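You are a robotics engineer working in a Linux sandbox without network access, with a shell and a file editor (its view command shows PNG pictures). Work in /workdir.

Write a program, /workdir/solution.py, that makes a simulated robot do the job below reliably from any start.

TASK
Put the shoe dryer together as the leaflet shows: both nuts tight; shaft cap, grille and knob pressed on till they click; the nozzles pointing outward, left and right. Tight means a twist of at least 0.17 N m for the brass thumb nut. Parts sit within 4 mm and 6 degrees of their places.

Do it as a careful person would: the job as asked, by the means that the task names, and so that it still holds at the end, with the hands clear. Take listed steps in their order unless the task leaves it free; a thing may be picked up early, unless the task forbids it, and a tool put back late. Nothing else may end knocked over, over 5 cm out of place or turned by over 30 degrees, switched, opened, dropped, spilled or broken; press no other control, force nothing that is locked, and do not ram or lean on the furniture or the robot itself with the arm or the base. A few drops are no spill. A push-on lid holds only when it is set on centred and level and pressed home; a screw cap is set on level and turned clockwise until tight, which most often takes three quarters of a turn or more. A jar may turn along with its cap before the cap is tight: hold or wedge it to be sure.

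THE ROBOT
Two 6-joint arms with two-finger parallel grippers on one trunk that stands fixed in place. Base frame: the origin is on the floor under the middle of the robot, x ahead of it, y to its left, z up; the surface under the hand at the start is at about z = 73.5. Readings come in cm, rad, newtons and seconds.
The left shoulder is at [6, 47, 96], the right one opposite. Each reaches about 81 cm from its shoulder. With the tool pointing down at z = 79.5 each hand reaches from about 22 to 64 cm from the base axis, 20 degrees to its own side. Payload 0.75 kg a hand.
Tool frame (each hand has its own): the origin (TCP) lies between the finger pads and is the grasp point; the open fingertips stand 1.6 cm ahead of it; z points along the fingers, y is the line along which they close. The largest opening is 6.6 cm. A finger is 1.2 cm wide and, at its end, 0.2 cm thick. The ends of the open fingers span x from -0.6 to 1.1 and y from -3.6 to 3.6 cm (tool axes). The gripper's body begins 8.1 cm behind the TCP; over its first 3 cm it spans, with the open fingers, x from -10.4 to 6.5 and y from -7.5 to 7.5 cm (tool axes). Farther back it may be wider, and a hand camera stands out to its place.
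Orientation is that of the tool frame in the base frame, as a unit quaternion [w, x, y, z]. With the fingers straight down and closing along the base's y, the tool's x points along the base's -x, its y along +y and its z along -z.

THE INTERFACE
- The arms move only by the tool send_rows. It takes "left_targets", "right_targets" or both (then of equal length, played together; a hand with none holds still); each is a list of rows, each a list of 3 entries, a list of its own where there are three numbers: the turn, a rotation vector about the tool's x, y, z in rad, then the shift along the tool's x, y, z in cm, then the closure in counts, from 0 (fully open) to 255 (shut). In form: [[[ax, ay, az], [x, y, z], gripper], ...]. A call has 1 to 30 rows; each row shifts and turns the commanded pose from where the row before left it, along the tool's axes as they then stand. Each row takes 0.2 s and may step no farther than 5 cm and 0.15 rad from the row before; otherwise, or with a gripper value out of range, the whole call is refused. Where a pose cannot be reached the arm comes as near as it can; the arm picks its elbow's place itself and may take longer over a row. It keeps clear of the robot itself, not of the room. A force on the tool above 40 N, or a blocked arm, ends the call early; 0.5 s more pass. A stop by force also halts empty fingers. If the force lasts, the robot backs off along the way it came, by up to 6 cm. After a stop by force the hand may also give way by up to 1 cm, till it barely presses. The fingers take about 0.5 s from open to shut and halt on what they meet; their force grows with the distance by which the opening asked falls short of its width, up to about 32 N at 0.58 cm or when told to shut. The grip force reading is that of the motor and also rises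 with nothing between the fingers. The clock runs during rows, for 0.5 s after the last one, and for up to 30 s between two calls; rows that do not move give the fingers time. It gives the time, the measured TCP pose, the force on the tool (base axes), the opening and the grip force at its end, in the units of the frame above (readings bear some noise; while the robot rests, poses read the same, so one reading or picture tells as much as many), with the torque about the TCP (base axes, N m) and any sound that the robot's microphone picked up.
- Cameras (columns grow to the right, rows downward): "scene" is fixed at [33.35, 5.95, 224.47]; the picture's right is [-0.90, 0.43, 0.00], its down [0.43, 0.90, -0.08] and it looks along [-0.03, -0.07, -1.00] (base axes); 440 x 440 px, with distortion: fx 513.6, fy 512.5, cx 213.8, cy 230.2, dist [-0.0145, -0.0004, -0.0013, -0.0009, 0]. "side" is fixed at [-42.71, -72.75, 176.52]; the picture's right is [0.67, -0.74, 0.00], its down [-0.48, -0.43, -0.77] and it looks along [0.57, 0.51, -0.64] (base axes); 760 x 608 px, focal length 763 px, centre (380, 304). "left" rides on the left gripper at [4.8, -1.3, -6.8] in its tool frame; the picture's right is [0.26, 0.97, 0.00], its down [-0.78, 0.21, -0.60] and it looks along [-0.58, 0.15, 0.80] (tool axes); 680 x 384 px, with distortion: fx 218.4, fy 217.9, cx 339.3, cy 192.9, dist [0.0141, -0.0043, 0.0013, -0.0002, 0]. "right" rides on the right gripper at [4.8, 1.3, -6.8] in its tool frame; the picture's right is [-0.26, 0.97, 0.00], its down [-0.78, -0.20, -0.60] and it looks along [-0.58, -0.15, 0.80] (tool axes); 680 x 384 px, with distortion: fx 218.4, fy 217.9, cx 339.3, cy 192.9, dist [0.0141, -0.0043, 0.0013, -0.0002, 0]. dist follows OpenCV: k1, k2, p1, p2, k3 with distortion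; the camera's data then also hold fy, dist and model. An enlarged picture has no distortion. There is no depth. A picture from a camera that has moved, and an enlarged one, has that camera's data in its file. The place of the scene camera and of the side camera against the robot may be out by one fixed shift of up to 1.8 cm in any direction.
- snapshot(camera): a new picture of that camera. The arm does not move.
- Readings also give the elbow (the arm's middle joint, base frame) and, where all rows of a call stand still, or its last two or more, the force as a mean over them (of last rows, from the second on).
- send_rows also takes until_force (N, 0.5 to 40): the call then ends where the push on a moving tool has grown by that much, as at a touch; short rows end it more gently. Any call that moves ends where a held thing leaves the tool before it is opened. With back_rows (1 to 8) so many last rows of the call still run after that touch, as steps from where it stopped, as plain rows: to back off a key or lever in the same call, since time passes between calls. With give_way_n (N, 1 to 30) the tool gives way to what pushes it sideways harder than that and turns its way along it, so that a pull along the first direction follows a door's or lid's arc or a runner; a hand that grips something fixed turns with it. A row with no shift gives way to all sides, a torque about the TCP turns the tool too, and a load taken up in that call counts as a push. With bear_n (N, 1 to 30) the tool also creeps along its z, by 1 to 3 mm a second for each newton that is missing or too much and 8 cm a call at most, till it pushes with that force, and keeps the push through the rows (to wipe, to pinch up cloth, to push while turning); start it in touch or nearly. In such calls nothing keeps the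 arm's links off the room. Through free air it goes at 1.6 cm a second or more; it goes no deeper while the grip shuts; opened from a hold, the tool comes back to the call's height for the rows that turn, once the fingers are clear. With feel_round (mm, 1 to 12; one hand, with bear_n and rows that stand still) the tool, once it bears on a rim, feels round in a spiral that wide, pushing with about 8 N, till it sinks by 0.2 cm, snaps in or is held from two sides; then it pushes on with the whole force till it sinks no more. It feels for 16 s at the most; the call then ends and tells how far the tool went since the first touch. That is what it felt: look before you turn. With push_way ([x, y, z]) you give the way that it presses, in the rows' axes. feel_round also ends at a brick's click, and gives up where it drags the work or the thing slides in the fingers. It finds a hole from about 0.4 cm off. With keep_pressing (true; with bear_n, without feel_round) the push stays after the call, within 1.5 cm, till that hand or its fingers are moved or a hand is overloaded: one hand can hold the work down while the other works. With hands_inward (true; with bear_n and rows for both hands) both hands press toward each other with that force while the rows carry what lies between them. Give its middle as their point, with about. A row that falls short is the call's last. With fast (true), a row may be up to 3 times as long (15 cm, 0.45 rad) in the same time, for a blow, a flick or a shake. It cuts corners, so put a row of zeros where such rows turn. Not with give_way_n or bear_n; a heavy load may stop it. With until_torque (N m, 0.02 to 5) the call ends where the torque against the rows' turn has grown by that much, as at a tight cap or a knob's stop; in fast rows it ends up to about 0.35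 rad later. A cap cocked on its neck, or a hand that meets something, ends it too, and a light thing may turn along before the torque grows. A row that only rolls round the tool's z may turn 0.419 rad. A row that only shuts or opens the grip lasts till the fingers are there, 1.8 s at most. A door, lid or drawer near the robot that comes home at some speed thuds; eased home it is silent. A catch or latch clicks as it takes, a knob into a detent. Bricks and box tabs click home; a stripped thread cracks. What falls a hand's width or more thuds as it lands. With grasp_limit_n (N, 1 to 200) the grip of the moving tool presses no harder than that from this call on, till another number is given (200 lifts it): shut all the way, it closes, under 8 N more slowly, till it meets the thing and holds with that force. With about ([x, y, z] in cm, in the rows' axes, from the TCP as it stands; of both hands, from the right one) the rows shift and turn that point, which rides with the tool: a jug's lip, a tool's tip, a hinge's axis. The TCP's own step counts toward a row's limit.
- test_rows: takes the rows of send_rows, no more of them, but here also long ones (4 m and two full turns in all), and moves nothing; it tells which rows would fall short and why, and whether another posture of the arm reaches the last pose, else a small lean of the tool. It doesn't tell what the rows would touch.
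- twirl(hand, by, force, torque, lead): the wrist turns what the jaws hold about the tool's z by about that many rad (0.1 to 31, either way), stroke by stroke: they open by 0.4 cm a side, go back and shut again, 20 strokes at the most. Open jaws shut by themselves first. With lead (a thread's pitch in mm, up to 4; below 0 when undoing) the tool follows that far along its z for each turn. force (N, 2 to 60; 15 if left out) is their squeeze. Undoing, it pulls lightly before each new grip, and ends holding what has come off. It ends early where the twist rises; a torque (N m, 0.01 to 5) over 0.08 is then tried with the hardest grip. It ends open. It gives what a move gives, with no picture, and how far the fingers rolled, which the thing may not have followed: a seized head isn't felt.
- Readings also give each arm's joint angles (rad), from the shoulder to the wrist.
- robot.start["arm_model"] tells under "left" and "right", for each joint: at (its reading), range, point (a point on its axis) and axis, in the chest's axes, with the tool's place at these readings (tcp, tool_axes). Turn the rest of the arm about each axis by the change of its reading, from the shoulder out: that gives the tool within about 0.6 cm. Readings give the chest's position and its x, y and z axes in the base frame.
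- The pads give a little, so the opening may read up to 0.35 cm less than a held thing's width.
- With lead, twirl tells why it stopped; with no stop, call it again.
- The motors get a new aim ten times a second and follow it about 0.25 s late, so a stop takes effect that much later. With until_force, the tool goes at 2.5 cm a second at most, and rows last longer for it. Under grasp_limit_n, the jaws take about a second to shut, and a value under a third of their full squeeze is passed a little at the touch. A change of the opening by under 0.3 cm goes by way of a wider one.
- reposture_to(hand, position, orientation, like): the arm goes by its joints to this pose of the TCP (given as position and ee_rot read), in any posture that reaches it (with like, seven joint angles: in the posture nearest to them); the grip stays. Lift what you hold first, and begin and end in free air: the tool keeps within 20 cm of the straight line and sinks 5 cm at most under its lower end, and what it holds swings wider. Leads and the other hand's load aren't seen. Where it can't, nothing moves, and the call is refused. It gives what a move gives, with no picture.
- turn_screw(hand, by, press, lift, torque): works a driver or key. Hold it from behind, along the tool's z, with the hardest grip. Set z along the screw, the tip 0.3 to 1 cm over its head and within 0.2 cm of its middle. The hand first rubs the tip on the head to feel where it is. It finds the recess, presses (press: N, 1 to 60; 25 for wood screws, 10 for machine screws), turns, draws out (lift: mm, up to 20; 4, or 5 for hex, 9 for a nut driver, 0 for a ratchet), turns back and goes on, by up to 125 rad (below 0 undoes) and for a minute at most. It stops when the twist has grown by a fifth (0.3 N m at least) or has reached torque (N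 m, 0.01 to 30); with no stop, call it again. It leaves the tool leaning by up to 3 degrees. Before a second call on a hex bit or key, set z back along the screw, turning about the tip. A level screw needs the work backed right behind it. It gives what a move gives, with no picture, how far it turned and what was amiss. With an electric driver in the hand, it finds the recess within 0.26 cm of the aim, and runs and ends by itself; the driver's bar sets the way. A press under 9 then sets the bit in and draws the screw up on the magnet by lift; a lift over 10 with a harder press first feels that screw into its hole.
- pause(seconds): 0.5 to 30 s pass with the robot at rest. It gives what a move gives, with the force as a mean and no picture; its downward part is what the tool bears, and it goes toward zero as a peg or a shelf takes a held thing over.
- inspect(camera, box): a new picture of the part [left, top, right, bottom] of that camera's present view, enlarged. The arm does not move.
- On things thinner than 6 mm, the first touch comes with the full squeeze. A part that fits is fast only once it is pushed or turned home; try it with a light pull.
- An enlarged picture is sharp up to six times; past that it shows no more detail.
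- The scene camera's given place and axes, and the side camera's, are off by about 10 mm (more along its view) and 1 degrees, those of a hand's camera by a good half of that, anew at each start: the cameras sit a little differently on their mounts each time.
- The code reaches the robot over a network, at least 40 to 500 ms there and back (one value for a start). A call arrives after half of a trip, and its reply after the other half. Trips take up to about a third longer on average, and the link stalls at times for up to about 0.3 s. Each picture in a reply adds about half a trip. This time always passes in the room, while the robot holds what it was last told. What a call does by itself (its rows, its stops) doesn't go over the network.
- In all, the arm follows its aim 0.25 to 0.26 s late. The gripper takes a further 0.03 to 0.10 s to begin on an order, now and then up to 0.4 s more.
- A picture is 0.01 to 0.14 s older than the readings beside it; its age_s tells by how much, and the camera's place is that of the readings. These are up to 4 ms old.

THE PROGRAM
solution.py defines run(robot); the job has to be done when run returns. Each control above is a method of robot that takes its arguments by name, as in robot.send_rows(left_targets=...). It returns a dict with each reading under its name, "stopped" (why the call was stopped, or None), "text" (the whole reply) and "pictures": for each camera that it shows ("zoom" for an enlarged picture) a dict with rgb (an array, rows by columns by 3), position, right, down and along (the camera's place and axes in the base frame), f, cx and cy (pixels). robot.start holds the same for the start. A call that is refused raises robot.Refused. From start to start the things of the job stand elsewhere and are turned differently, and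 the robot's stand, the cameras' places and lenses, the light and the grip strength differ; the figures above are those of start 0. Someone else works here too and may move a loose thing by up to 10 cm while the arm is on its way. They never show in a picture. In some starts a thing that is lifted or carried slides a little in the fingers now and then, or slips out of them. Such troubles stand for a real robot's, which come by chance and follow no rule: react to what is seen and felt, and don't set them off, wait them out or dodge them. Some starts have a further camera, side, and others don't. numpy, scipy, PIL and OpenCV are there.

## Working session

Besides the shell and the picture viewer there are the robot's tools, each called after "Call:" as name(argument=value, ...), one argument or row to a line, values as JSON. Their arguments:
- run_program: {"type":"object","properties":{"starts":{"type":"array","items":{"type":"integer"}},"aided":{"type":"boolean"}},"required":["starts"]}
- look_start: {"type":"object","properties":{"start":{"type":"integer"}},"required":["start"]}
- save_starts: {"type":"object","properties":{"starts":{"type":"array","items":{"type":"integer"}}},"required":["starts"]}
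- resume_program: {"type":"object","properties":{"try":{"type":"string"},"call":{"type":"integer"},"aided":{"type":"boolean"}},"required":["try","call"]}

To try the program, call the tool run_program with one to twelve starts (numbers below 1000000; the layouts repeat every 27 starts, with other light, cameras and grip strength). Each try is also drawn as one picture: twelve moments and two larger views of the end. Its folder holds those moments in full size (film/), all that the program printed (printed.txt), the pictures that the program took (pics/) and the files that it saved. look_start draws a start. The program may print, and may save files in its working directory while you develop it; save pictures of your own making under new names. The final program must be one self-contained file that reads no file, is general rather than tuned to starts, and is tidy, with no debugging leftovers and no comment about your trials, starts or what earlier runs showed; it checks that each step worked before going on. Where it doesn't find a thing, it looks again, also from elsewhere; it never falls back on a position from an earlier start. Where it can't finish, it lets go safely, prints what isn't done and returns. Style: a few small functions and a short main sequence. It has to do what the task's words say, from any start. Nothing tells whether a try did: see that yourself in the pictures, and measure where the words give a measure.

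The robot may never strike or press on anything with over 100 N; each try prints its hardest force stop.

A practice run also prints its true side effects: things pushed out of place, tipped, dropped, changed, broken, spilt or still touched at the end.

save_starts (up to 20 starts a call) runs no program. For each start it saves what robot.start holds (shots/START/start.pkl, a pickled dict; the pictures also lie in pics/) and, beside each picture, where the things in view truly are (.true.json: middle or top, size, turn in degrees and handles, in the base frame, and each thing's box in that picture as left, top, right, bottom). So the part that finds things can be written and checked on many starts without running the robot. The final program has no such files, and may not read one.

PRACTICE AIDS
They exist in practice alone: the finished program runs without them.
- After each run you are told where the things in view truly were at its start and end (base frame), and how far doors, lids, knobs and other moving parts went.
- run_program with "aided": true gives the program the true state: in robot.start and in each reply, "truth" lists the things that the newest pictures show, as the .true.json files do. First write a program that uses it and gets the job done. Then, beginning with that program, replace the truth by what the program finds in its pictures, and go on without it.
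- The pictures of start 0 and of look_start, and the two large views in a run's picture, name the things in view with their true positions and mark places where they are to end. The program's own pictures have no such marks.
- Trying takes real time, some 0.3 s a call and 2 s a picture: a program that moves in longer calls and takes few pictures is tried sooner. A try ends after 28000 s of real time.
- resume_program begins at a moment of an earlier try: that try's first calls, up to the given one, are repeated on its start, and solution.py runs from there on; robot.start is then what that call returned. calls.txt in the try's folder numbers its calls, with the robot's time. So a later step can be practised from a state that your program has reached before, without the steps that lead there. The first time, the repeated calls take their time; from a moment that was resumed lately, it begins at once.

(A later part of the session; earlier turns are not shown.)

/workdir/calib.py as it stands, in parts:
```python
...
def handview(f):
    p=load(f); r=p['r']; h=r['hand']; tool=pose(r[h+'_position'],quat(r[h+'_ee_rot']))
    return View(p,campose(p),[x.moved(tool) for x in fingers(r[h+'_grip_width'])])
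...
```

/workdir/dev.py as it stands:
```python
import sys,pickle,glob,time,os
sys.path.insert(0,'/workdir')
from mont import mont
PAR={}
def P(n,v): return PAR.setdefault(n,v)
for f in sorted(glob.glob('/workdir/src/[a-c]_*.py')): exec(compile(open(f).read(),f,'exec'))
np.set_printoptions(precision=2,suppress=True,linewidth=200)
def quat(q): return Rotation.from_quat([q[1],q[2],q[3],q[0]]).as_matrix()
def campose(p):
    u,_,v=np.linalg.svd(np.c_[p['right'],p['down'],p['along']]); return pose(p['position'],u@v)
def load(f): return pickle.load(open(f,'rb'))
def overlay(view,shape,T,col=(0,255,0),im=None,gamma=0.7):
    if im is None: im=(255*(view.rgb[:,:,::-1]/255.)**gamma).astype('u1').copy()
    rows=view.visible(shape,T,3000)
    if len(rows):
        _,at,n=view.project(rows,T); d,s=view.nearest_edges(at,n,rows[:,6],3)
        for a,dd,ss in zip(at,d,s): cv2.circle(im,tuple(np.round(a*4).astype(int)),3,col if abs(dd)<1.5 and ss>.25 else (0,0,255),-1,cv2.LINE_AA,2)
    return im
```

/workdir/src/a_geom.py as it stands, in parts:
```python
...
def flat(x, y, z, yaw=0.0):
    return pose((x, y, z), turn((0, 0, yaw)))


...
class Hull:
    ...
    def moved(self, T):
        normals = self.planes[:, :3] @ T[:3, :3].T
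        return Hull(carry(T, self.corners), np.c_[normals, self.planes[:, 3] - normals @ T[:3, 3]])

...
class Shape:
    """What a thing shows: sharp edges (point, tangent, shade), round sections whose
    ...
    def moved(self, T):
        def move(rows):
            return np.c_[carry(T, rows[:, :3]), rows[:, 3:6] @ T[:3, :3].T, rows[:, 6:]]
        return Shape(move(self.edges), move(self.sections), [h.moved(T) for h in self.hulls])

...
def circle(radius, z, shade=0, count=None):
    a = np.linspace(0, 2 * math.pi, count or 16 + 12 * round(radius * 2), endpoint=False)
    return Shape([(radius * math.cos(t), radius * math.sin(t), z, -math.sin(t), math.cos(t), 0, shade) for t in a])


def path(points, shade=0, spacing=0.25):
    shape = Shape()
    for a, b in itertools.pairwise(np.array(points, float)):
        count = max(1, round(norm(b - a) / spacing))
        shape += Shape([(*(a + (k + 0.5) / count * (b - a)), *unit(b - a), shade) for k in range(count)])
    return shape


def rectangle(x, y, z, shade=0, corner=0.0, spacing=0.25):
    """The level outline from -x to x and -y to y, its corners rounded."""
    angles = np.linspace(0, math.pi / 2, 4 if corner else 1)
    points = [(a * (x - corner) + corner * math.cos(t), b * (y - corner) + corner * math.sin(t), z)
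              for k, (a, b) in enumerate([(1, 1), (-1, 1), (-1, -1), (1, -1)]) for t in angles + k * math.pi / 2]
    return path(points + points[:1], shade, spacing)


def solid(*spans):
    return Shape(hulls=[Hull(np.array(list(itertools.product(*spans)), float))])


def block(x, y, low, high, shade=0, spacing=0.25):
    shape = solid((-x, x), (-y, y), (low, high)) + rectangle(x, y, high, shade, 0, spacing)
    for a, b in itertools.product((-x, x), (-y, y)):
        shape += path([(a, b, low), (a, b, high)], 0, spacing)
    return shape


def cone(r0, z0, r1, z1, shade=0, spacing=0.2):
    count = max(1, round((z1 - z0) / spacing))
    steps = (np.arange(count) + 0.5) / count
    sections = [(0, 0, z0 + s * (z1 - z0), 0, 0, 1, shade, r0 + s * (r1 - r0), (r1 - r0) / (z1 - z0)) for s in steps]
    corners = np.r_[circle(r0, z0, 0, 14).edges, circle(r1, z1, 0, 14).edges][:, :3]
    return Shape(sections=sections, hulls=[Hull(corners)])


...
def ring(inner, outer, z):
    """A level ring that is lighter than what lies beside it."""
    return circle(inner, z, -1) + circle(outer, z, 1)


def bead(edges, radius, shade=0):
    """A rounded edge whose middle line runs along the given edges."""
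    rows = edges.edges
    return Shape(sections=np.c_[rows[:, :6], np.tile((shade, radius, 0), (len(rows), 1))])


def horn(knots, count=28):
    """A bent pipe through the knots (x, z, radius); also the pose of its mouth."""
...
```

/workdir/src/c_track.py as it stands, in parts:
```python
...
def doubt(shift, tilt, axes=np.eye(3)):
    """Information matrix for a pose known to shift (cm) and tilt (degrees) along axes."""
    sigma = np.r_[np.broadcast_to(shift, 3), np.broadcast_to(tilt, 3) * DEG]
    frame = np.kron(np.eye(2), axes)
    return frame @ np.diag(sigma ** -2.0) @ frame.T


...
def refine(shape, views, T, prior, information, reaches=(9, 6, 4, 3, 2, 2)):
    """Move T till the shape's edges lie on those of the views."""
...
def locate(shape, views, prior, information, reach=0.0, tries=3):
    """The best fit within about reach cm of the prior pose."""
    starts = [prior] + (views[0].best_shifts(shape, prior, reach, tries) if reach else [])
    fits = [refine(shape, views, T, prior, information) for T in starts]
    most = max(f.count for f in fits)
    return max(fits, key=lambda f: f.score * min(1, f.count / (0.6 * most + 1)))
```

View /workdir/start0/pics/000_scene.png

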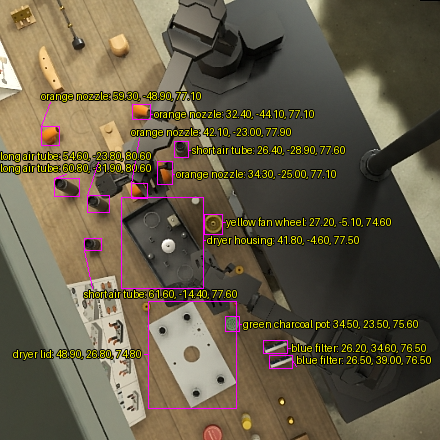

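View /workdir/start0/pics/000_side.png

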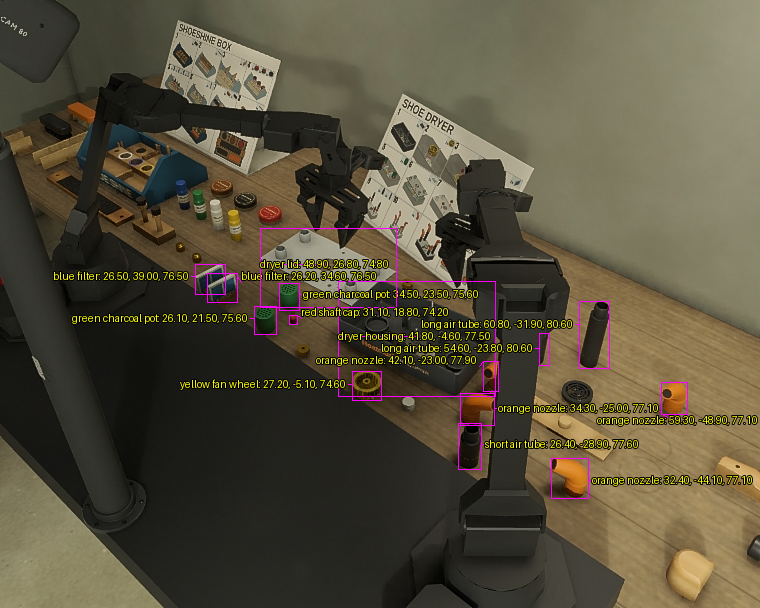

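```bash
cd /workdir && cat solution.py calib.py t1.py t2.py t3.py truth.py mont.py; ls runs/007_start2 | head -150 | tr '\n' ' '; ls runs/005_start2 | tr '\n' ' '; python3 -c "
import pickle
print(pickle.load(open('par_h.pkl','rb')));print(pickle.load(open('par_p.pkl','rb')))"
```

```text
import numpy as np, cv2, time, pickle
from scipy.spatial.transform import Rotation as Rot
np.set_printoptions(precision=2,suppress=True,linewidth=200)
def quat(q): return Rot.from_quat([q[1],q[2],q[3],q[0]]).as_matrix()
def down(yaw=0,tilt=0):
    return (Rot.from_euler('z',yaw,degrees=True)*Rot.from_euler('y',180-tilt,degrees=True)).as_matrix()
class Arm:
    def __init__(s,robot,name):
        s.robot=robot; s.name=name; s.r=robot.start; s.p,s.R=s.pose(); s.g=0
    def pose(s): return np.array(s.r[s.name+'_position']),quat(s.r[s.name+'_ee_rot'])
    def rows(s,p,R,g,step=4,n=None):
        rv=Rot.from_matrix(s.R.T@R).as_rotvec()
        n=n or int(max(1,np.ceil(np.linalg.norm(p-s.p)/step),np.ceil(np.linalg.norm(rv)/0.14)))
        out=[];Rc=s.R
        for i in range(n):
            out.append([list(map(float,rv/n)),list(map(float,Rc.T@(p-s.p)/n)),int(g)])
            Rc=Rc@Rot.from_rotvec(rv/n).as_matrix()
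        return out
    def go(s,p=None,R=None,g=None,step=4,n=None,quiet=False,**kw):
        p=s.p if p is None else np.array(p,float); R=s.R if R is None else R
        if g is not None: s.g=g
        rows=s.rows(p,R,s.g,step,n)
        t=time.time()
        for i in range(0,len(rows),30):
            s.r=s.robot.send_rows(**{s.name+'_targets':rows[i:i+30]},**kw)
        s.p,s.R=p,R
        if not quiet: s.say('%.1fs'%(time.time()-t))
        return s.r
    def say(s,x=''):
        pm,Rm=s.pose(); r=s.r;n=s.name
        print(n,'cmd',s.p,'err',pm-s.p,'rot',np.degrees(Rot.from_matrix(Rm@s.R.T).as_rotvec()),'F',r[n+'_contact_force'],'w',r[n+'_grip_width'],r[n+'_grasp_force'],r['stopped'],'t',r['clock'],x)
def save(n,r,c='zoom'):
    p=r['pictures'][c]
    cv2.imwrite(n+'.png',p['rgb'][:,:,::-1]); pickle.dump(dict(p,truth=r.get('truth'),r={k:v for k,v in r.items() if k not in('pictures','truth')}),open(n+'.pkl','wb'))
def proj(p,X):
    d=np.array(X,float)-p['position']; z=d@p['along']
    return np.array([p['cx']+p['f']*(d@p['right'])/z,p['cy']+p.get('fy',p['f'])*(d@p['down'])/z])
def zoom(robot,cam,p,X,rad,name):
    u=proj(p,X); h,w=p['rgb'].shape[:2]
    s=rad*p['f']/((np.array(X)-p['position'])@p['along'])
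    a=s*w/h
    box=[max(0,u[0]-a),max(0,u[1]-s),min(w,u[0]+a),min(h,u[1]+s)]
    r=robot.inspect(camera=cam,box=[int(round(b)) for b in box]); save(name,r); return r
SH={'left':np.array([6,47,96.]),'right':np.array([6,-47,96.])}
def reach_ok(n,p,R): return np.linalg.norm(p-19.97*R[:,2]-SH[n])<59.8
def shot(A,name,X=None,rad=None):
    robot=A.robot
    if X is None: r=robot.inspect(camera=A.name,box=[0,0,680,384]); A.full=r['pictures']['zoom']
    else:
        p=A.full; u=proj(p,X); s=max(32,rad*p['f']/((np.array(X)-p['position'])@p['along'])); a=s*680/384
        if s>190: return
        u=np.clip(u,[a,s],[680-a,384-s])
        r=robot.inspect(camera=A.name,box=[int(round(b)) for b in (u[0]-a,u[1]-s,u[0]+a,u[1]+s)])
    r=dict(r); r.update({k:v for k,v in A.r.items() if k not in('pictures','truth','text')}); r['cmd']=(A.p,A.R); r['hand']=A.name; r['X']=X
    save(name,r)
def az(n,p): return np.degrees(np.arctan2(p[1]-SH[n][1],p[0]-SH[n][0]))
def run(robot):
    L=Arm(robot,'left');R=Arm(robot,'right'); T=robot.start['truth']
    H=np.array([t['centre'] for t in T if t['name']=='dryer housing'][0])
    print('H',[t for t in T if t['name']=='dryer housing'])
    rng=np.random.default_rng(1)
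    park={'left':[20,60,110],'right':[20,-60,110]}
    for A in (L,R): A.go(park[A.name],down(0),quiet=True)
    for A in (L,R):
        for g in (0,128,200):
            A.go(g=g,n=4,quiet=True); shot(A,'fing_%s_%d'%(A.name,g))
            p,Q=A.pose(); shot(A,'fingz_%s_%d'%(A.name,g),p+Q[:,2],3.2)
        A.g=0; k=0
        while k<22:
            p=H+[rng.uniform(-12,4),rng.uniform(-10,10),rng.uniform(15,24)]
            tilt=rng.choice([0,0,0,15,30]); rel=rng.uniform(-60,60) if tilt else rng.uniform(-110,110)
            Q=down(az(A.name,p)+rel,tilt)
            if not reach_ok(A.name,p,Q): continue
            cam=p+Q@[4.8,0,-6.8]; d=Q.T@(H-cam); d/=np.linalg.norm(d)
            if d@[-0.35,0,0.94]<0.88: continue
            A.go(p+[0,0,rng.choice([-1,2,2])],Q,quiet=True); A.go(p,quiet=True); A.go(quiet=True)
            shot(A,'h_%s_%02d'%(A.name,k)); k+=1
            if abs(H[0]-44)+abs(H[1]-6.5)<0.2 and k%2: shot(A,'hz_%s_%02d'%(A.name,k-1),H-[0,0,1],7.5)
        if abs(H[0]-44)+abs(H[1]-6.5)<0.2:
            parts={'left':dict(lid=(55.6,38.6,74,9),filter=(33.3,35.2,76.5,5),cap=(32.9,24,74.2,2),nut=(27,12.3,74,2),pot=(23.1,18.3,75.6,4),nut2=(39.5,31.5,74,2)),
               'right':dict(fan=(58,1.8,74.6,3.5),knob=(22.3,-0.9,74.3,2),grille=(26.8,-10.4,74,3.5),short=(35.9,-16.1,77.6,5.5),long=(30.3,-24.8,80.6,8),noz=(50,-42.2,77.1,5.5),noz2=(53.5,-25.6,77.1,5.5))}[A.name]
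            for n,(x,y,z,rad) in parts.items():
                X=np.array([x,y,z])
                for j,(rel,tilt) in enumerate([(0,0),(70,0),(-30,25),(30,45)] if n!='fan' else [(0,35),(30,45)]):
                    Q=down(az(A.name,X)+rel,tilt); p=X-Q[:,2]*8+Q[:,0]*1
                    zmin=84 if A is L or n in('knob','grille') else 92
                    if p[2]<zmin: p=p-Q[:,2]*(zmin-p[2])/-Q[2,2]
                    if not reach_ok(A.name,p,Q): continue
                    A.go(np.r_[A.p[:2],max(A.p[2],95)],quiet=True); A.go(np.r_[p[:2],max(p[2],95)],Q,quiet=True); A.go(p,quiet=True)
                    shot(A,'p_%s_%d'%(n,j)); shot(A,'pz_%s_%d'%(n,j),X,rad+0.8)
        A.go(A.p+[0,0,8],quiet=True); A.go(park[A.name],down(0),quiet=True)
from dev import *
from scipy.spatial import cKDTree
import scipy.sparse as sp
exec(open('cal_models.py').read())
def handview(f):
    p=load(f); r=p['r']; h=r['hand']; tool=pose(r[h+'_position'],quat(r[h+'_ee_rot']))
    return View(p,campose(p),[x.moved(tool) for x in fingers(r[h+'_grip_width'])])
def bundle(model,obs,reaches=(6,6,4,4,3,3,2,2),fixed=(),sig=0.3,info=None):
    """obs: list of [views,T]"""
    PAR0=None
    keys=set(PAR); S=model(); names=[n for n in getattr(model,'names',None) or [k for k in PAR if k not in keys] if n not in fixed]; model.names=names
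    p0=np.array([PAR[n] for n in names]); m=len(names)
    for reach in reaches:
        S=model(); Sp=[]
        for n in names:
            PAR[n]+=1e-3; Sp.append(model()); PAR[n]-=1e-3
        A=np.eye(m)/sig**2; b=(p0-np.array([PAR[n] for n in names]))/sig**2; keep=[]
        for o in obs:
            views,T=o; mid=S.corners().mean(0); pivot=carry(T,mid); Js=[];Gs=[];ms=[];ws=[]
            for v in views:
                rows=v.visible(S,T,1500)
                if len(rows)<6: continue
                J,miss,st,sc=edge_equations(v,rows,T,pivot,reach); eye=carry(inv(T),v.camera[:3,3])
                G=np.zeros((len(rows),m))
                for j,s2 in enumerate(Sp):
                    c=s2.contours(eye); d,i=cKDTree(c).query(rows); dd=(c[i,:3]-rows[:,:3])*(d<0.02)[:,None]
                    G[:,j]=((dd@T[:3,:3].T)*J[:,:3]).sum(1)/1e-3
                noise=np.hypot(0.6,0.012*sc)
                w=st/(1+(miss/np.hypot(0.4*reach,noise))**2)**2*0.15/noise**2
                Js.append(J);Gs.append(G);ms.append(miss);ws.append(w)
            if not Js: keep.append(None); continue
            J,G,miss,w=map(np.concatenate,(Js,Gs,ms,ws))
            H=J.T@(J*w[:,None])+(doubt(1,3) if info is None else info); B=J.T@(G*w[:,None]); g=J.T@(w*miss)
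            A+=G.T@(G*w[:,None])-B.T@inv(H)@B; b+=G.T@(w*miss)-B.T@inv(H)@g; keep.append((H,B,g,pivot))
        d=np.linalg.solve(A,b)
        for n,x in zip(names,d): PAR[n]+=x
        for o,k in zip(obs,keep):
            if k: o[1]=nudged(o[1],np.linalg.solve(k[0],k[2]-k[1]@d),k[3])
    sd=np.sqrt(np.diag(inv(A)))
    print(' '.join('%s=%.3f(%.3f)'%(n,PAR[n],s) for n,s in zip(names,sd)))
from dev import *
exec(open('cal_models.py').read())
S=m_housing(); print(len(S.edges),len(S.hulls))
H=flat(44,6.5,73.5,-90*DEG); ims=[]
for f in sorted(glob.glob('runs/007_start2/h_*.pkl'))[::5]:
    p=load(f); r=p['r']; h=r['hand']; tool=pose(r[h+'_position'],quat(r[h+'_ee_rot']))
    t=time.time()
    v=View(p,campose(p),[x.moved(tool) for x in fingers(6.6)])
    F=locate(S,[v],H,doubt(2,5),4,3)
    print(f[-14:],'%.2f %d'%(F.score,F.count),offset(F.T,H)*[1,1,1,57,57,57],F.spread*[1,1,1,57,57,57],'%.2fs'%(time.time()-t),v.faint)
    ims.append(overlay(v,S,F.T))
mont(ims[:6],'v/a.png',2)
from calib import *
S=m_housing(); m_housing.names=list(PAR)
H=flat(44,6.5,73.5,-90*DEG); obs=[]
for f in sorted(glob.glob('runs/007_start2/hz_*.pkl')):
    v=handview(f.replace('hz_','h_')); z=handview(f)
    F=locate(S,[v],H,doubt(2,5),4,3)
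    F=locate(S,[z,v],F.T,doubt(2,5),0.5,2)
    if F.score>0.3: obs.append([[v,z],F.T])
for n in('sc_h',):
    p=load('runs/005_start2/%s.pkl'%n); v=View(p,campose(p)); F=locate(S,[v],H,doubt(2,2),3,3); p=load('runs/005_start2/sc_h1.pkl'); obs.append([[v,View(p,campose(p))],F.T])
print(len(obs))
bundle(m_housing,obs,(6,4,4,3,3,2,2,2))
S=m_housing(); ims=[]
for vs,T in obs[1:-1:5]: ims.append(overlay(vs[1],S,T))
print(np.array([refine(S,vs,T,T,doubt(1,3),(2,2)).score for vs,T in obs]))
mont(ims[:4],'v/a.png',2,1); pickle.dump(PAR,open('par_h.pkl','wb'))
from calib import *
def run(model,items,reach=2.5,**kw):
    k=set(PAR); S=model(); model.names=[n for n in PAR if n not in k]; obs=[]
    for name,T0 in items:
        for f in sorted(glob.glob('runs/007_start2/p_%s_?.pkl'%name)):
            v=handview(f); fz=f.replace('/p_','/pz_')
            F=locate(S,[v],T0,doubt(0.7,2),reach,4); vs=[v]
            if os.path.exists(fz):
                z=handview(fz); F=locate(S,[z],F.T,doubt(0.7,2),1.0,3); vs=[z]+([v] if name=='lid' else [])
            print(name,'%.2f'%F.score,end='; ')
            if F.score>0.2 and F.count>40: obs.append([vs,F.T])
    print(); bundle(model,obs,(12,9,9,6,6,4,4,3,3,2,2),sig=0.15,info=doubt(0.5,1),**kw); S=model()
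    sc=[refine(S,vs,T,T,doubt(1,3),(2,2)).score for vs,T in obs]; print(np.array(sc))
    return [overlay(vs[0],S,T) for vs,T in obs[-2:]]
ims=[]
ims+=run(m_lid,[('lid',flat(55.6,38.6,73.5,-89*DEG))])
ims+=run(m_fan,[('fan',flat(58,1.8,73.5))])[:1]
ims+=run(m_cap,[('cap',flat(32.9,24,73.5))])[:1]
ims+=run(m_pot,[('pot',flat(23.1,18.3,73.5))])[1:]
ims+=run(m_nut,[('nut',flat(25.7,12.8,73.5)),('nut2',flat(39.5,31.5,73.5))])
ims+=run(m_knob,[('knob',flat(22.3,-0.9,73.5))])[1:]
ims+=run(m_grille,[('grille',flat(26.8,-10.4,73.5))])[1:]
ims+=run(m_short,[('short',flat(35.9,-16.1,73.5))])[:1]
ims+=run(m_long,[('long',flat(30.3,-24.8,73.5))])[:1]
ims+=run(m_filter,[('filter',flat(32.2,33.3,74.1,-31*DEG))],1.5)[1:]
ims+=run(m_nozzle,[('noz2',flat(53.5,-25.6,73.5,-64*DEG)@pose((-1.4,0,0))),('noz',flat(50,-42.2,73.5,-108*DEG)@pose((-1.4,0,0)))])
mont(ims,'v/a.png',3,0.85); pickle.dump(PAR,open('par_p.pkl','wb'))
import json,glob,pickle,numpy as np
def things(s):
    best={}
    for f in glob.glob(f'shots/{s}/pics/*.true.json'):
        for t in json.load(open(f))['things']:
            best[(t['name'],tuple(t['centre']))]=t
    return list(best.values())
if __name__=='__main__':
  for s in range(27):
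    T=things(s); d=pickle.load(open(f'shots/{s}/start.pkl','rb'))
    def g(n): return ' '.join('(%.0f,%.0f%s)'%(t['centre'][0],t['centre'][1],(',%d'%t['yaw']) if n in('dryer h','dryer l','blue') else '') for t in T if t['name'].startswith(n))
    h=[t for t in T if t['name']=='dryer housing'][0]
    print(s,len(T),'z',h['foot_top_z'][0],'H',g('dryer h'),'L',g('dryer l'),'F',g('blue'),'fan',g('yellow'),'cap',g('red'),'pot',g('green'),'lt',g('long'),'st',g('short'),'nz',g('orange'))
  for s in range(27):
    d=pickle.load(open(f'shots/{s}/start.pkl','rb')); p=d['pictures']
    print(s,d['chest position'],np.round(d['arm_model']['left']['point'][1],1),p['scene']['position'],p['scene']['f'],p['scene']['rgb'].shape[:2],'side' in p and p['side']['position'],p['left']['f'],p['right']['f'],d['left_position'],d['right_position'])
import sys, cv2, numpy as np
def mont(files, out, cols, scale=1.0, labels=None):
    ims=[cv2.imread(f) if isinstance(f,str) else f for f in files]
    ims=[cv2.resize(i,None,fx=scale,fy=scale,interpolation=cv2.INTER_AREA if scale<1 else cv2.INTER_CUBIC) for i in ims]
    h=max(i.shape[0] for i in ims); w=max(i.shape[1] for i in ims)
    rows=(len(ims)+cols-1)//cols
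    M=np.zeros((rows*h,cols*w,3),np.uint8)
    for k,i in enumerate(ims):
        r,c=divmod(k,cols)
        M[r*h:r*h+i.shape[0],c*w:c*w+i.shape[1]]=i
        lab=labels[k] if labels else (files[k] if isinstance(files[k],str) else str(k))
        cv2.putText(M,lab[-40:],(c*w+3,r*h+14),cv2.FONT_HERSHEY_SIMPLEX,0.45,(0,255,255),1)
    cv2.imwrite(out,M)
if __name__=='__main__':
    mont(sys.argv[4:],sys.argv[1],int(sys.argv[2]),float(sys.argv[3]))
calls.txt film film.png fing_left_0.pkl fing_left_0.png fing_left_128.pkl fing_left_128.png fing_left_200.pkl fing_left_200.png fing_right_0.pkl fing_right_0.png fing_right_128.pkl fing_right_128.png fing_right_200.pkl fing_right_200.png fingz_left_0.pkl fingz_left_0.png fingz_left_128.pkl fingz_left_128.png fingz_left_200.pkl fingz_left_200.png fingz_right_0.pkl fingz_right_0.png fingz_right_128.pkl fingz_right_128.png fingz_right_200.pkl fingz_right_200.png h_left_00.pkl h_left_00.png h_left_01.pkl h_left_01.png h_left_02.pkl h_left_02.png h_left_03.pkl h_left_03.png h_left_04.pkl h_left_04.png h_left_05.pkl h_left_05.png h_left_06.pkl h_left_06.png h_left_07.pkl h_left_07.png h_left_08.pkl h_left_08.png h_left_09.pkl h_left_09.png h_left_10.pkl h_left_10.png h_left_11.pkl h_left_11.png h_left_12.pkl h_left_12.png h_left_13.pkl h_left_13.png h_left_14.pkl h_left_14.png h_left_15.pkl h_left_15.png h_left_16.pkl h_left_16.png h_left_17.pkl h_left_17.png h_left_18.pkl h_left_18.png h_left_19.pkl h_left_19.png h_left_20.pkl h_left_20.png h_left_21.pkl h_left_21.png h_right_00.pkl h_right_00.png h_right_01.pkl h_right_01.png h_right_02.pkl h_right_02.png h_right_03.pkl h_right_03.png h_right_04.pkl h_right_04.png h_right_05.pkl h_right_05.png h_right_06.pkl h_right_06.png h_right_07.pkl h_right_07.png h_right_08.pkl h_right_08.png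 h_right_09.pkl h_right_09.png h_right_10.pkl h_right_10.png h_right_11.pkl h_right_11.png h_right_12.pkl h_right_12.png h_right_13.pkl h_right_13.png h_right_14.pkl h_right_14.png h_right_15.pkl h_right_15.png h_right_16.pkl h_right_16.png h_right_17.pkl h_right_17.png h_right_18.pkl h_right_18.png h_right_19.pkl h_right_19.png h_right_20.pkl h_right_20.png h_right_21.pkl h_right_21.png hz_left_00.pkl hz_left_00.png hz_left_02.pkl hz_left_02.png hz_left_04.pkl hz_left_04.png hz_left_06.pkl hz_left_06.png hz_left_08.pkl hz_left_08.png hz_left_10.pkl hz_left_10.png hz_left_12.pkl hz_left_12.png hz_left_14.pkl hz_left_14.png hz_left_16.pkl hz_left_16.png hz_left_18.pkl hz_left_18.png hz_left_20.pkl hz_left_20.png hz_right_00.pkl hz_right_00.png hz_right_02.pkl hz_right_02.png hz_right_04.pkl hz_right_04.png hz_right_06.pkl hz_right_06.png hz_right_08.pkl hz_right_08.png hz_right_10.pkl hz_right_10.png hz_right_12.pkl calls.txt film film.png g128.pkl g128.png g255.pkl g255.png l0.pkl l0.png l1.pkl l1.png l2.pkl l2.png l3.pkl l3.png l4.pkl l4.png l5.pkl l5.png pics printed.txt r0.pkl r0.png r1.pkl r1.png sc_fan.pkl sc_fan.png sc_fil.pkl sc_fil.png sc_h.pkl sc_h.png sc_h1.pkl sc_h1.png sc_lid.pkl sc_lid.png sc_rack.pkl sc_rack.png sc_small.pkl sc_small.png sc_small2.pkl sc_small2.png scene.pkl scene.png sd_fan.pkl sd_fan.png sd_fil.pkl sd_fil.png sd_h.pkl sd_h.png sd_h1.pkl sd_h1.png sd_lid.pkl sd_lid.png sd_rack.pkl sd_rack.png sd_small.pkl sd_small.png sd_small2.pkl sd_small2.png side.pkl side.png solution.py {'oy': np.float64(7.27020075248774), 'cr': np.float64(0.590345828865253), 'rim_r': np.float64(0.1414140053613849), 'bx': np.float64(13.233130622775866), 'by': np.float64(7.614292596774012), 'ring_i': np.float64(2.082872885147573), 'ring_o': np.float64(2.4049223120635945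), 'ring_z': np.float64(1.5153362852060666), 'ring_x': np.float64(9.221790476105488), 'mot_r': np.float64(2.0391394163519254), 'mot_z': np.float64(1.535487370762893), 'sh_r': np.float64(0.2858254158694485), 'sh_r2': np.float64(0.19300381675259276), 'sh_z': np.float64(4.747658929543567), 'post_r': np.float64(0.7896955477447276), 'post_z': np.float64(5.998473876270991), 'stud_r': np.float64(0.23556238795469264), 'stud_r2': np.float64(0.21185913172853713), 'stud_z': np.float64(7.833487174543322), 'post_y': np.float64(5.6095401525211255), 'tb_a': np.float64(1.4827703863472057), 'tb_b': np.float64(1.275589132090468), 'tb_z': np.float64(5.122095811754561), 'tb_x': np.float64(5.224991364069282), 'tb_y': np.float64(-5.310316645848658), 'ts_r': np.float64(0.2940577286434281), 'ts_r2': np.float64(0.22), 'ts_z': np.float64(7.3), 'ts_x': np.float64(5.210751713264782), 'ts_y': np.float64(-5.208272498042636), 'g_x': np.float64(4.210525318672743), 'g_o': np.float64(0.7852673989831362), 'g_i': np.float64(0.48936871602425575), 'g_y0': np.float64(2.7176571876846025), 'g_y1': np.float64(3.3126976601989844), 'g_y2': np.float64(3.585732996987954), 'g_z': np.float64(3.3935353683074805)}
{'l_t': np.float64(0.3876476489446194), 'l_y': np.float64(7.519769663072328), 'l_c': np.float64(2.3703494757420622), 'l_h': np.float64(0.36329031652667493), 'l_hy': np.float64(5.600956217066524), 'l_k': np.float64(0.43401219693936244), 'l_kx': np.float64(5.199896817165725), 'l_ky': np.float64(-5.205765140973982), 'l_r': np.float64(1.295122364784682), 'l_z1': np.float64(2.1531235200366554), 'l_r2': np.float64(1.1885960507137903), 'l_ri': np.float64(0.978716302899035), 'l_sx': np.float64(10.213452685669067), 'l_sy': np.float64(4.002323593412946), 'f_z': np.float64(2.226828665482348), 'f_i': np.float64(2.088456555283425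), 'f_h': np.float64(0.3476984851702766), 'f_hub': np.float64(0.7033134212283706), 'f_hz': np.float64(2.2272825206917366), 'f_rb': np.float64(2.6687604525823443), 'f_z2': np.float64(2.0297697909641914), 'c_z': np.float64(1.2112971947065585), 'c_rb': np.float64(0.7072684220119873), 'c_r': np.float64(0.36557034407749417), 'c_t': np.float64(1.5049857490366494), 'p_z': np.float64(3.9665843558902165), 'p_rb': np.float64(1.9861997889624345), 'p_r': np.float64(1.7953969955987459), 'n_r': np.float64(1.184621618792008), 'n_z': np.float64(0.8911072623799785), 'n_rb': np.float64(1.190617501480964), 'n_h': np.float64(0.3210361840887799), 'k_z': np.float64(1.3499999999999963), 'k_rb': np.float64(1.186788164477574), 'k_r': np.float64(1.1361652805274323), 'k_t': np.float64(1.4604272881291587), 'gr_z': np.float64(1.1662967001770925), 'gr_f': np.float64(0.2633821768164055), 'gr_i': np.float64(2.1846194103117194), 'gr_p': np.float64(2.3), 'gr_0': np.float64(1.8022573004410993), 'gr_z2': np.float64(1.1701933248544778), 'gr_1': np.float64(1.587855423348309), 'gr_2': np.float64(1.2001261827249798), 'gr_3': np.float64(0.992444425941772), 'gr_4': np.float64(0.599183036947573), 's_z': np.float64(-2.0646346949502816), 's_rb': np.float64(1.7126933070069061), 's_rs': np.float64(1.6818825087804068), 's_r': np.float64(1.2874000504257939), 's_ro': np.float64(1.1434421226329823), 's_t': np.float64(0.006708489725500653), 's_ri': np.float64(1.0268963549265897), 'g_tz': np.float64(-2.035673008115181), 'g_trb': np.float64(1.7207358044364927), 'g_trs': np.float64(1.6830422984301685), 'g_tr': np.float64(1.3006483856379631), 'g_tro': np.float64(1.0258959031604409), 'g_tt': np.float64(0.07408305455713278), 'g_tri': np.float64(1.0255732497388874), 'fi_y': np.float64(0.3981668104261624), 'fi_a': np.float64(0.20166679800162862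), 'fi_b': np.float64(2.7970643985074646), 'fi_z0': np.float64(0.7871661703847608), 'fi_z1': np.float64(4.357308161900291), 'z_x0': np.float64(-0.025761192336953207), 'z_z0': np.float64(2.4023249554269523), 'z_r0': np.float64(1.7421163499831438), 'z_x1': np.float64(0.27483190688110437), 'z_z1': np.float64(4.095562012798826), 'z_r1': np.float64(1.590055413242976), 'z_x2': np.float64(1.124820285251835), 'z_z2': np.float64(5.165483930575181), 'z_r2': np.float64(1.483938723121647), 'z_x3': np.float64(2.6693256389474684), 'z_z3': np.float64(5.930654569965569), 'z_r3': np.float64(1.2868894926575796), 'z_x4': np.float64(4.213993816992197), 'z_z4': np.float64(6.454669009943021), 'z_r4': np.float64(1.0358674395750032), 'z_mi': np.float64(0.8664924934570041), 'z_mo': np.float64(0.9150641747533375), 'z_md': np.float64(0.027071375866490503), 'z_ma': np.float64(-0.013854185254641722), 'z_rb': np.float64(1.7189369330534623), 'z_rc': np.float64(1.7331310505866575)}
```

```bash
cd /workdir && rm -f v/a.png && python3 mont.py v/a.png 3 0.75 runs/007_start2/fing_left_0.png runs/007_start2/fing_left_128.png runs/007_start2/fingz_left_200.png runs/007_start2/h_left_03.png runs/007_start2/h_right_05.png runs/007_start2/hz_right_04.png runs/007_start2/p_lid_0.png runs/007_start2/pz_filter_1.png runs/007_start2/pz_noz_0.png runs/007_start2/pz_nut_0.png runs/007_start2/pz_grille_0.png runs/007_start2/pz_fan_0.png; ls v
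```

```text
a.png
b.png
c.png
```

View /workdir/v/a.png

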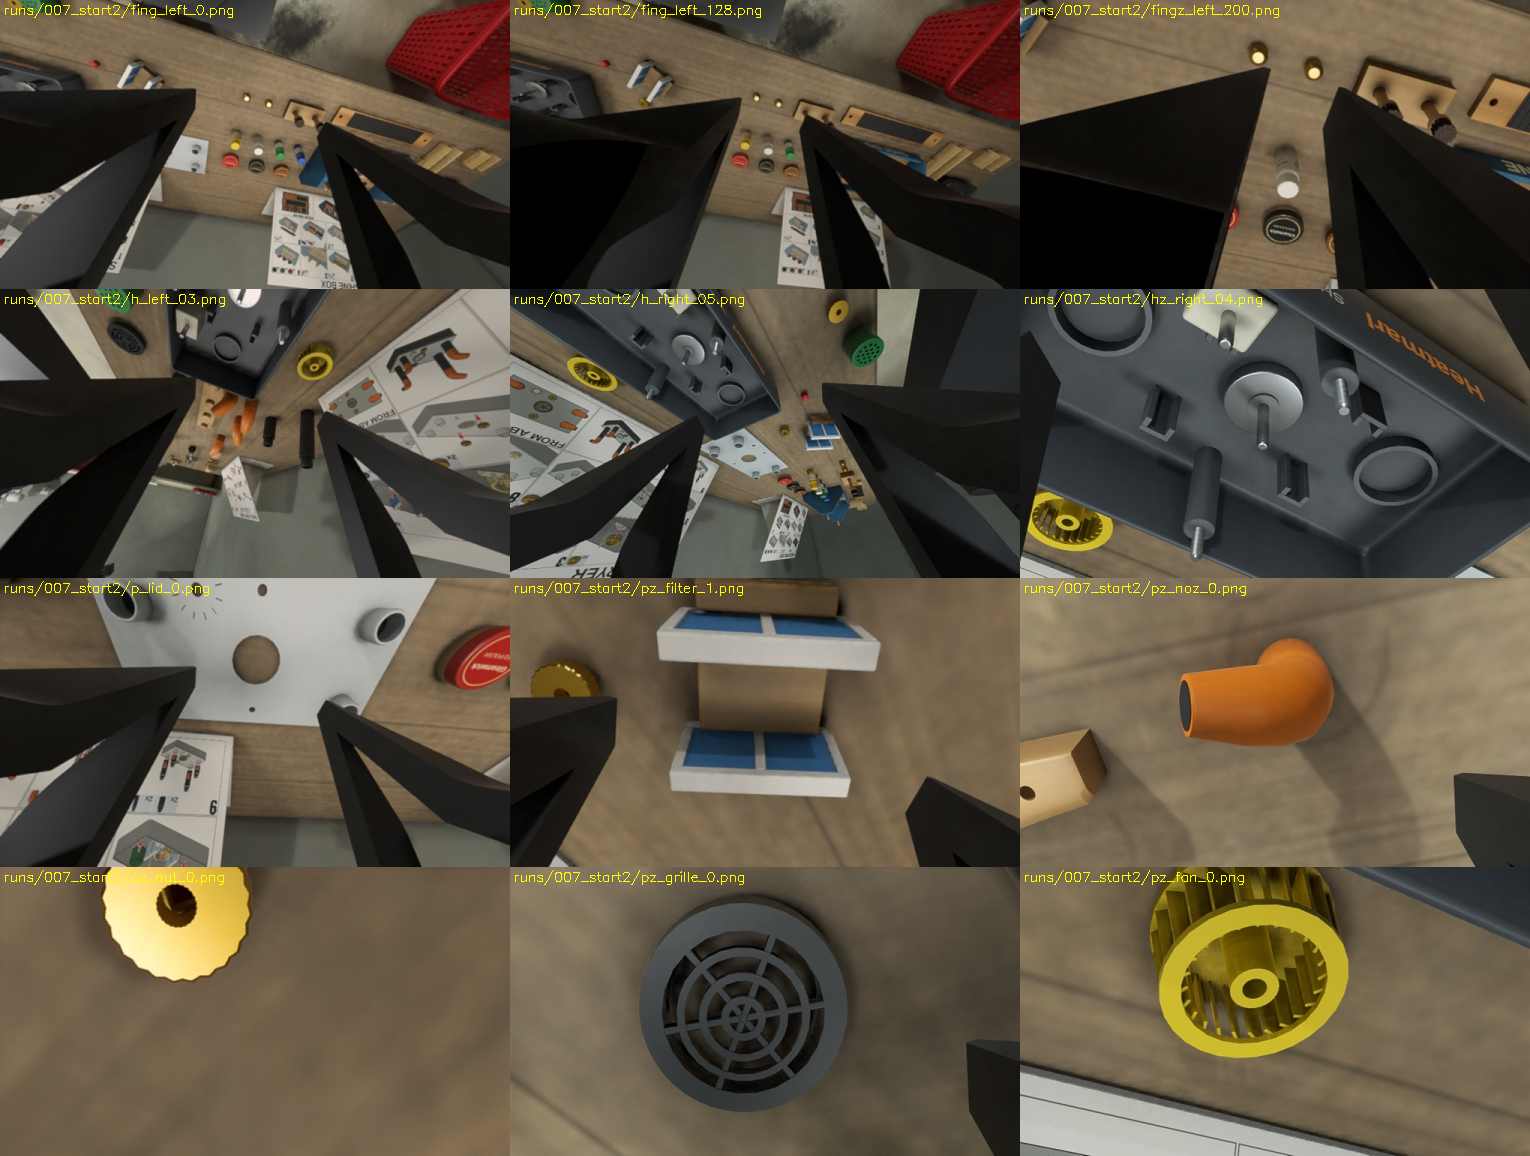

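```bash
cd /workdir && cat > src/b_models.py <<'EOF'


# ---------------------------------------------------------------- the parts (cm, origin under the middle)

RIM, DECK, SPIGOT = 6.0, 6.4, 2.0
RINGS = [(9.2, 0), (-9.2, 0)]
GUIDES = [(4.2, 0), (-4.2, 0)]
STUDS = [(0, 5.6), (0, -5.6)]
TIMER = (5.2, -5.2)
SPIGOTS = [(10.2, 4.0), (-10.2, 4.0), (10.2, -4.0), (-10.2, -4.0)]


def at_height(spots, z):
    return [(x, y, z) for x, y in spots]


def pin(radius, low, high, face, shade):
    return rod(radius, low, high - 0.2, shade) + circle(face, high, 1)


def box_shape():
    """The outside of the housing."""
    shape = rectangle(13.35, 7.45, 0.1, -1, 0.9, 0.5) + solid((-13.2, 13.2), (-7.2, 7.2), (0, 0.4))
    for k in (-1, 1):
        shape += solid((-13.0, 13.0), (k * 7.1, k * 7.5), (0.2, 5.85))
        shape += solid((k * 13.1, k * 13.5), (-7.0, 7.0), (0.2, 5.85))
    return shape


def pins_shape():
    """The studs and the timer's shaft."""
    return (pin(0.24, RIM, 7.85, 0.21, 0).at(*at_height(STUDS, 0))
            + pin(0.295, 5.2, 7.3, 0.21, -1).at((*TIMER, 0)))


def inside_shape():
    """What the open housing shows."""
    corners = [(0.79, 2.72), (0.79, 3.59), (-0.79, 3.59), (-0.79, 2.72), (-0.49, 2.72), (-0.49, 3.31),
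               (0.49, 3.31), (0.49, 2.72), (0.79, 2.72)]
    guide = path(at_height(corners, 3.4), 1) + solid((-0.75, 0.75), (3.35, 3.55), (0.4, 3.3))
    return (bead(rectangle(13.3, 7.28, 5.8, 0, 0.65, 0.4), 0.16)
            + ring(2.09, 2.41, 1.5).at(*at_height(RINGS, 0))
            + guide.at(*[(x, y, 0, a) for x, y in GUIDES for a in (0, math.pi)])
            + circle(2.04, 1.53, 1) + pin(0.29, 1.7, 4.75, 0.19, -1)
            + (rod(0.79, 0.4, RIM, -1, 0.4) + circle(0.79, RIM)).at(*at_height(STUDS, 0))
            + block(1.49, 1.28, 0.4, 5.12, 1, 0.3).at((5.22, -5.3, 0)))


def lid_shape():
    spigot = (rod(1.3, 0.4, 2.15) + cone(1.3, 2.15, 1.19, 2.6) + ring(0.98, 1.19, 2.6) + circle(1.3, 0.4, -1))
    return (solid((-13.5, 13.5), (-7.5, 7.5), (0, 0.4)) + rectangle(13.5, 7.5, 0.4, 1, 0, 0.4)
            + circle(2.37, 0.4, -1) + circle(0.36, 0.4, -1).at(*at_height(STUDS, 0))
            + circle(0.435, 0.4, -1).at((*TIMER, 0)) + spigot.at(*at_height(SPIGOTS, 0)))


def filter_shape():
    frame = path([(0.2, -0.4, 0.79), (2.8, -0.4, 0.79), (2.8, -0.4, 4.36), (0.2, -0.4, 4.36), (0.2, -0.4, 0.79)], -1)
    return block(3.2, 0.4, 0, 4.8, 1) + frame.at((0, 0, 0), (-3, 0, 0)).at((0, 0, 0, 0), (0, 0, 0, math.pi))


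def grille_shape():
    rings = sum((circle(r, 1.17) for r in (2.19, 1.8, 1.59, 1.2, 0.99, 0.6)), Shape())
    return rod(2.8, 0.28, 1.17) + circle(2.8, 0.28) + circle(2.8, 1.17) + rod(2.3, 0, 0.28) + rings


def tube_shape(height):
    shoulder = height - SPIGOT
    return (rod(1.7, 0, shoulder - 0.04, -1) + circle(1.71, 0, -1) + circle(1.68, shoulder - 0.04)
            + rod(1.3, shoulder, height - 0.3) + circle(1.14, height) + circle(1.03, height, -1))


def nozzle_shape():
    pipe, mouth = horn([(-0.03, 2.4, 1.74), (0.275, 4.1, 1.59), (1.125, 5.165, 1.484),
                        (2.67, 5.93, 1.287), (4.21, 6.455, 1.036)])
    opening = circle(0.87, 0.03, -1, 40) + circle(0.98, 0.03, 0, 40)
    return pipe + opening.moved(mouth) + rod(1.72, 0, 2.4) + circle(1.72, 0)


SHAPES = {
    "housing": box_shape() + pins_shape() + inside_shape(),
    "lid": lid_shape(),
    "fan": (Shape(hulls=rod(2.7, 0, 2.2).hulls) + ring(2.09, 2.7, 2.2) + ring(0.35, 0.7, 2.2)
            + circle(2.68, 0) + circle(2.7, 2.0, 1)),
    "cap": (rod(0.7, 0, 1.2, 0, 0.1) + circle(0.7, 0, 0, 40) + circle(0.7, 1.2, 0, 40)
            + cone(0.7, 1.2, 0.37, 1.5) + circle(0.37, 1.5, 1, 30)),
    "filter": filter_shape(),
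    "pot": rod(2.0, 0, 4.0) + circle(1.99, 0.05) + bead(circle(1.8, 3.97), 0.2) + Shape(hulls=rod(1.85, 4, 4.2).hulls),
    "nut": rod(1.19, 0, 0.9, 0, 0.1) + circle(1.19, 0, 0, 50) + circle(1.17, 0.9, 0, 70) + circle(0.32, 0.9, -1, 30),
    "grille": grille_shape(),
    "knob": rod(1.2, 0, 1.35, 0, 0.1) + circle(1.19, 0, 0, 50) + circle(1.14, 1.46, 1, 70),
    "long tube": tube_shape(14.2),
    "short tube": tube_shape(8.2),
    "nozzle": nozzle_shape(),
}
EOF
cat > t4.py <<'EOF'
from calib import *
import json
S=SHAPES['housing']; out={}
for s in (2,5,7,9):
    txt=open(f'runs/007_start{s}/printed.txt').read().split('\n')[0]; t=eval(txt[2:])[0]
    H=flat(t['centre'][0],t['centre'][1],73.5,t['yaw']*DEG)
    for f in sorted(glob.glob(f'runs/007_start{s}/h_*.pkl')):
        v=handview(f); F=locate(S,[v],H,doubt(2,5),4.5,4); p=load(f)
        F=refine(S,[v],F.T,F.T,doubt(2,5),(3,2,2))
        out[f]=dict(H=H,T=F.T,score=F.score,count=F.count,spread=F.spread,cam=v.camera,r=p['r'],s=s)
    print(s,t,np.array([o['score'] for o in out.values() if o['s']==s]))
pickle.dump(out,open('hfits.pkl','wb'))
d=load('shots/2/start.pkl'); print(d['arm_model'],d.keys())
EOF
export OMP_NUM_THREADS=1; time python3 t4.py
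```

```text
2 {'name': 'dryer housing', 'centre': [44.0, 6.5, 77.5], 'size': [27.0, 15.0, 8.0], 'yaw': -90.0, 'tilt': 0, 'foot_top_z': [73.5, 81.5]} [0.57 0.56 0.58 0.55 0.62 0.5  0.53 0.52 0.51 0.62 0.57 0.53 0.59 0.59 0.54 0.53 0.62 0.4  0.51 0.55 0.59 0.57 0.62 0.59 0.58 0.66 0.55 0.58 0.58 0.55 0.63 0.55 0.63 0.6  0.61 0.61 0.58 0.61 0.57
 0.59 0.54 0.57 0.63 0.62]
5 {'name': 'dryer housing', 'centre': [46.2, -1.8, 77.5], 'size': [27.0, 15.0, 8.0], 'yaw': -86.0, 'tilt': 0, 'foot_top_z': [73.5, 81.5]} [0.6  0.59 0.57 0.59 0.65 0.55 0.59 0.58 0.6  0.58 0.6  0.57 0.59 0.56 0.62 0.61 0.54 0.62 0.56 0.53 0.62 0.61 0.59 0.57 0.58 0.59 0.57 0.62 0.57 0.57 0.61 0.63 0.65 0.57 0.6  0.59 0.63 0.64 0.53
 0.62 0.65 0.57 0.58 0.59]
7 {'name': 'dryer housing', 'centre': [42.5, 1.0, 77.5], 'size': [27.0, 15.0, 8.0], 'yaw': -79.0, 'tilt': 0, 'foot_top_z': [73.5, 81.5]} [0.58 0.59 0.58 0.6  0.6  0.54 0.57 0.57 0.58 0.6  0.61 0.58 0.58 0.63 0.53 0.62 0.57 0.55 0.57 0.56 0.61 0.62 0.56 0.5  0.48 0.48 0.47 0.56 0.56 0.63 0.59 0.61 0.56 0.6  0.49 0.58 0.57 0.57 0.58
 0.56 0.62 0.6  0.61 0.61]
9 {'name': 'dryer housing', 'centre': [46.5, -4.7, 77.5], 'size': [27.0, 15.0, 8.0], 'yaw': 92.0, 'tilt': 0, 'foot_top_z': [73.5, 81.5]} [0.65 0.61 0.55 0.66 0.66 0.64 0.58 0.57 0.64 0.6  0.58 0.61 0.61 0.61 0.58 0.64 0.58 0.64 0.62 0.63 0.65 0.66 0.65 0.62 0.66 0.61 0.65 0.66 0.68 0.58 0.61 0.64 0.59 0.64 0.6  0.61 0.54 0.58 0.65
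 0.67 0.66 0.66 0.57 0.59]
{'left': {'at': [0.52988, 0.0918, 0.0, 1.56591, -0.00052, 1.49679, 0.52901], 'range': [[-3.05433, 3.05433], [-1.81514, 1.22173], [0.0, 0.0], [0.03491, 3.10669], [-3.05433, 3.05433], [-1.8326, 2.19911], [-3.05433, 3.05433]], 'point': [[6.0, 47.0, -4.8], [6.0, 47.0, 0.0], [6.0, 47.0, 0.0], [13.49, 42.61, 29.33], [30.68, 32.54, 27.59], [39.28, 27.5, 26.72], [39.16, 27.58, 16.25]], 'axis': [[0.0, 0.0, -1.0], [0.5055, 0.8628, 0.0], [0.0, 0.0, 0.0], [0.5055, 0.8628, 0.0], [-0.8596, 0.5036, 0.0868], [0.5055, 0.8628, 0.0005], [0.0109, -0.007, 0.9999]], 'slides': [False, False, False, False, False, False, False], 'tcp': [39.07, 27.64, 6.75], 'tool_axes': [[-0.9999, 0.0001, 0.0101], [0.0002, 1.0, 0.007], [-0.0101, 0.007, -0.9999]]}, 'right': {'at': [0.90932, 0.31311, 0.0, 1.32593, 0.00087, 1.51617, 0.90809], 'range': [[-3.05433, 3.05433], [-1.81514, 1.22173], [0.0, 0.0], [0.03491, 3.10669], [-3.05433, 3.05433], [-1.8326, 2.19911], [-3.05433, 3.05433]], 'point': [[6.0, -47.0, -4.81], [6.0, -47.0, 0.0], [6.0, -47.0, 0.0], [15.16, -35.24, 26.71], [27.42, -19.49, 25.34], [33.55, -11.62, 24.66], [33.45, -11.73, 14.19]], 'axis': [[0.0, 0.0, 1.0], [-0.789, 0.6143, 0.0], [0.0, 0.0, 0.0], [-0.789, 0.6143, 0.0], [0.6129, 0.7872, -0.0682], [-0.789, 0.6144, 0.0009], [-0.0091, -0.0102, -0.9999]], 'slides': [False, False, False, False, False, False, False], 'tcp': [33.37, -11.83, 4.69], 'tool_axes': [[-1.0, -0.0002, 0.0083], [-0.0003, 0.9999, -0.0102], [-0.0083, -0.0102, -0.9999]]}} dict_keys(['stopped', 'text', 'clock', 'left_position', 'left_ee_rot', 'left_contact_force', 'left_moment', 'left_grip_width', 'left_grasp_force', 'left_joint angles', 'left_elbow', 'right_position', 'right_ee_rot', 'right_contact_force', 'right_moment', 'right_grip_width', 'right_grasp_force',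 'right_joint angles', 'right_elbow', 'chest position', 'chest axes', 'pictures', 'arm_model'])
real	1m8.792s
user	1m7.491s
sys	0m1.089s
```

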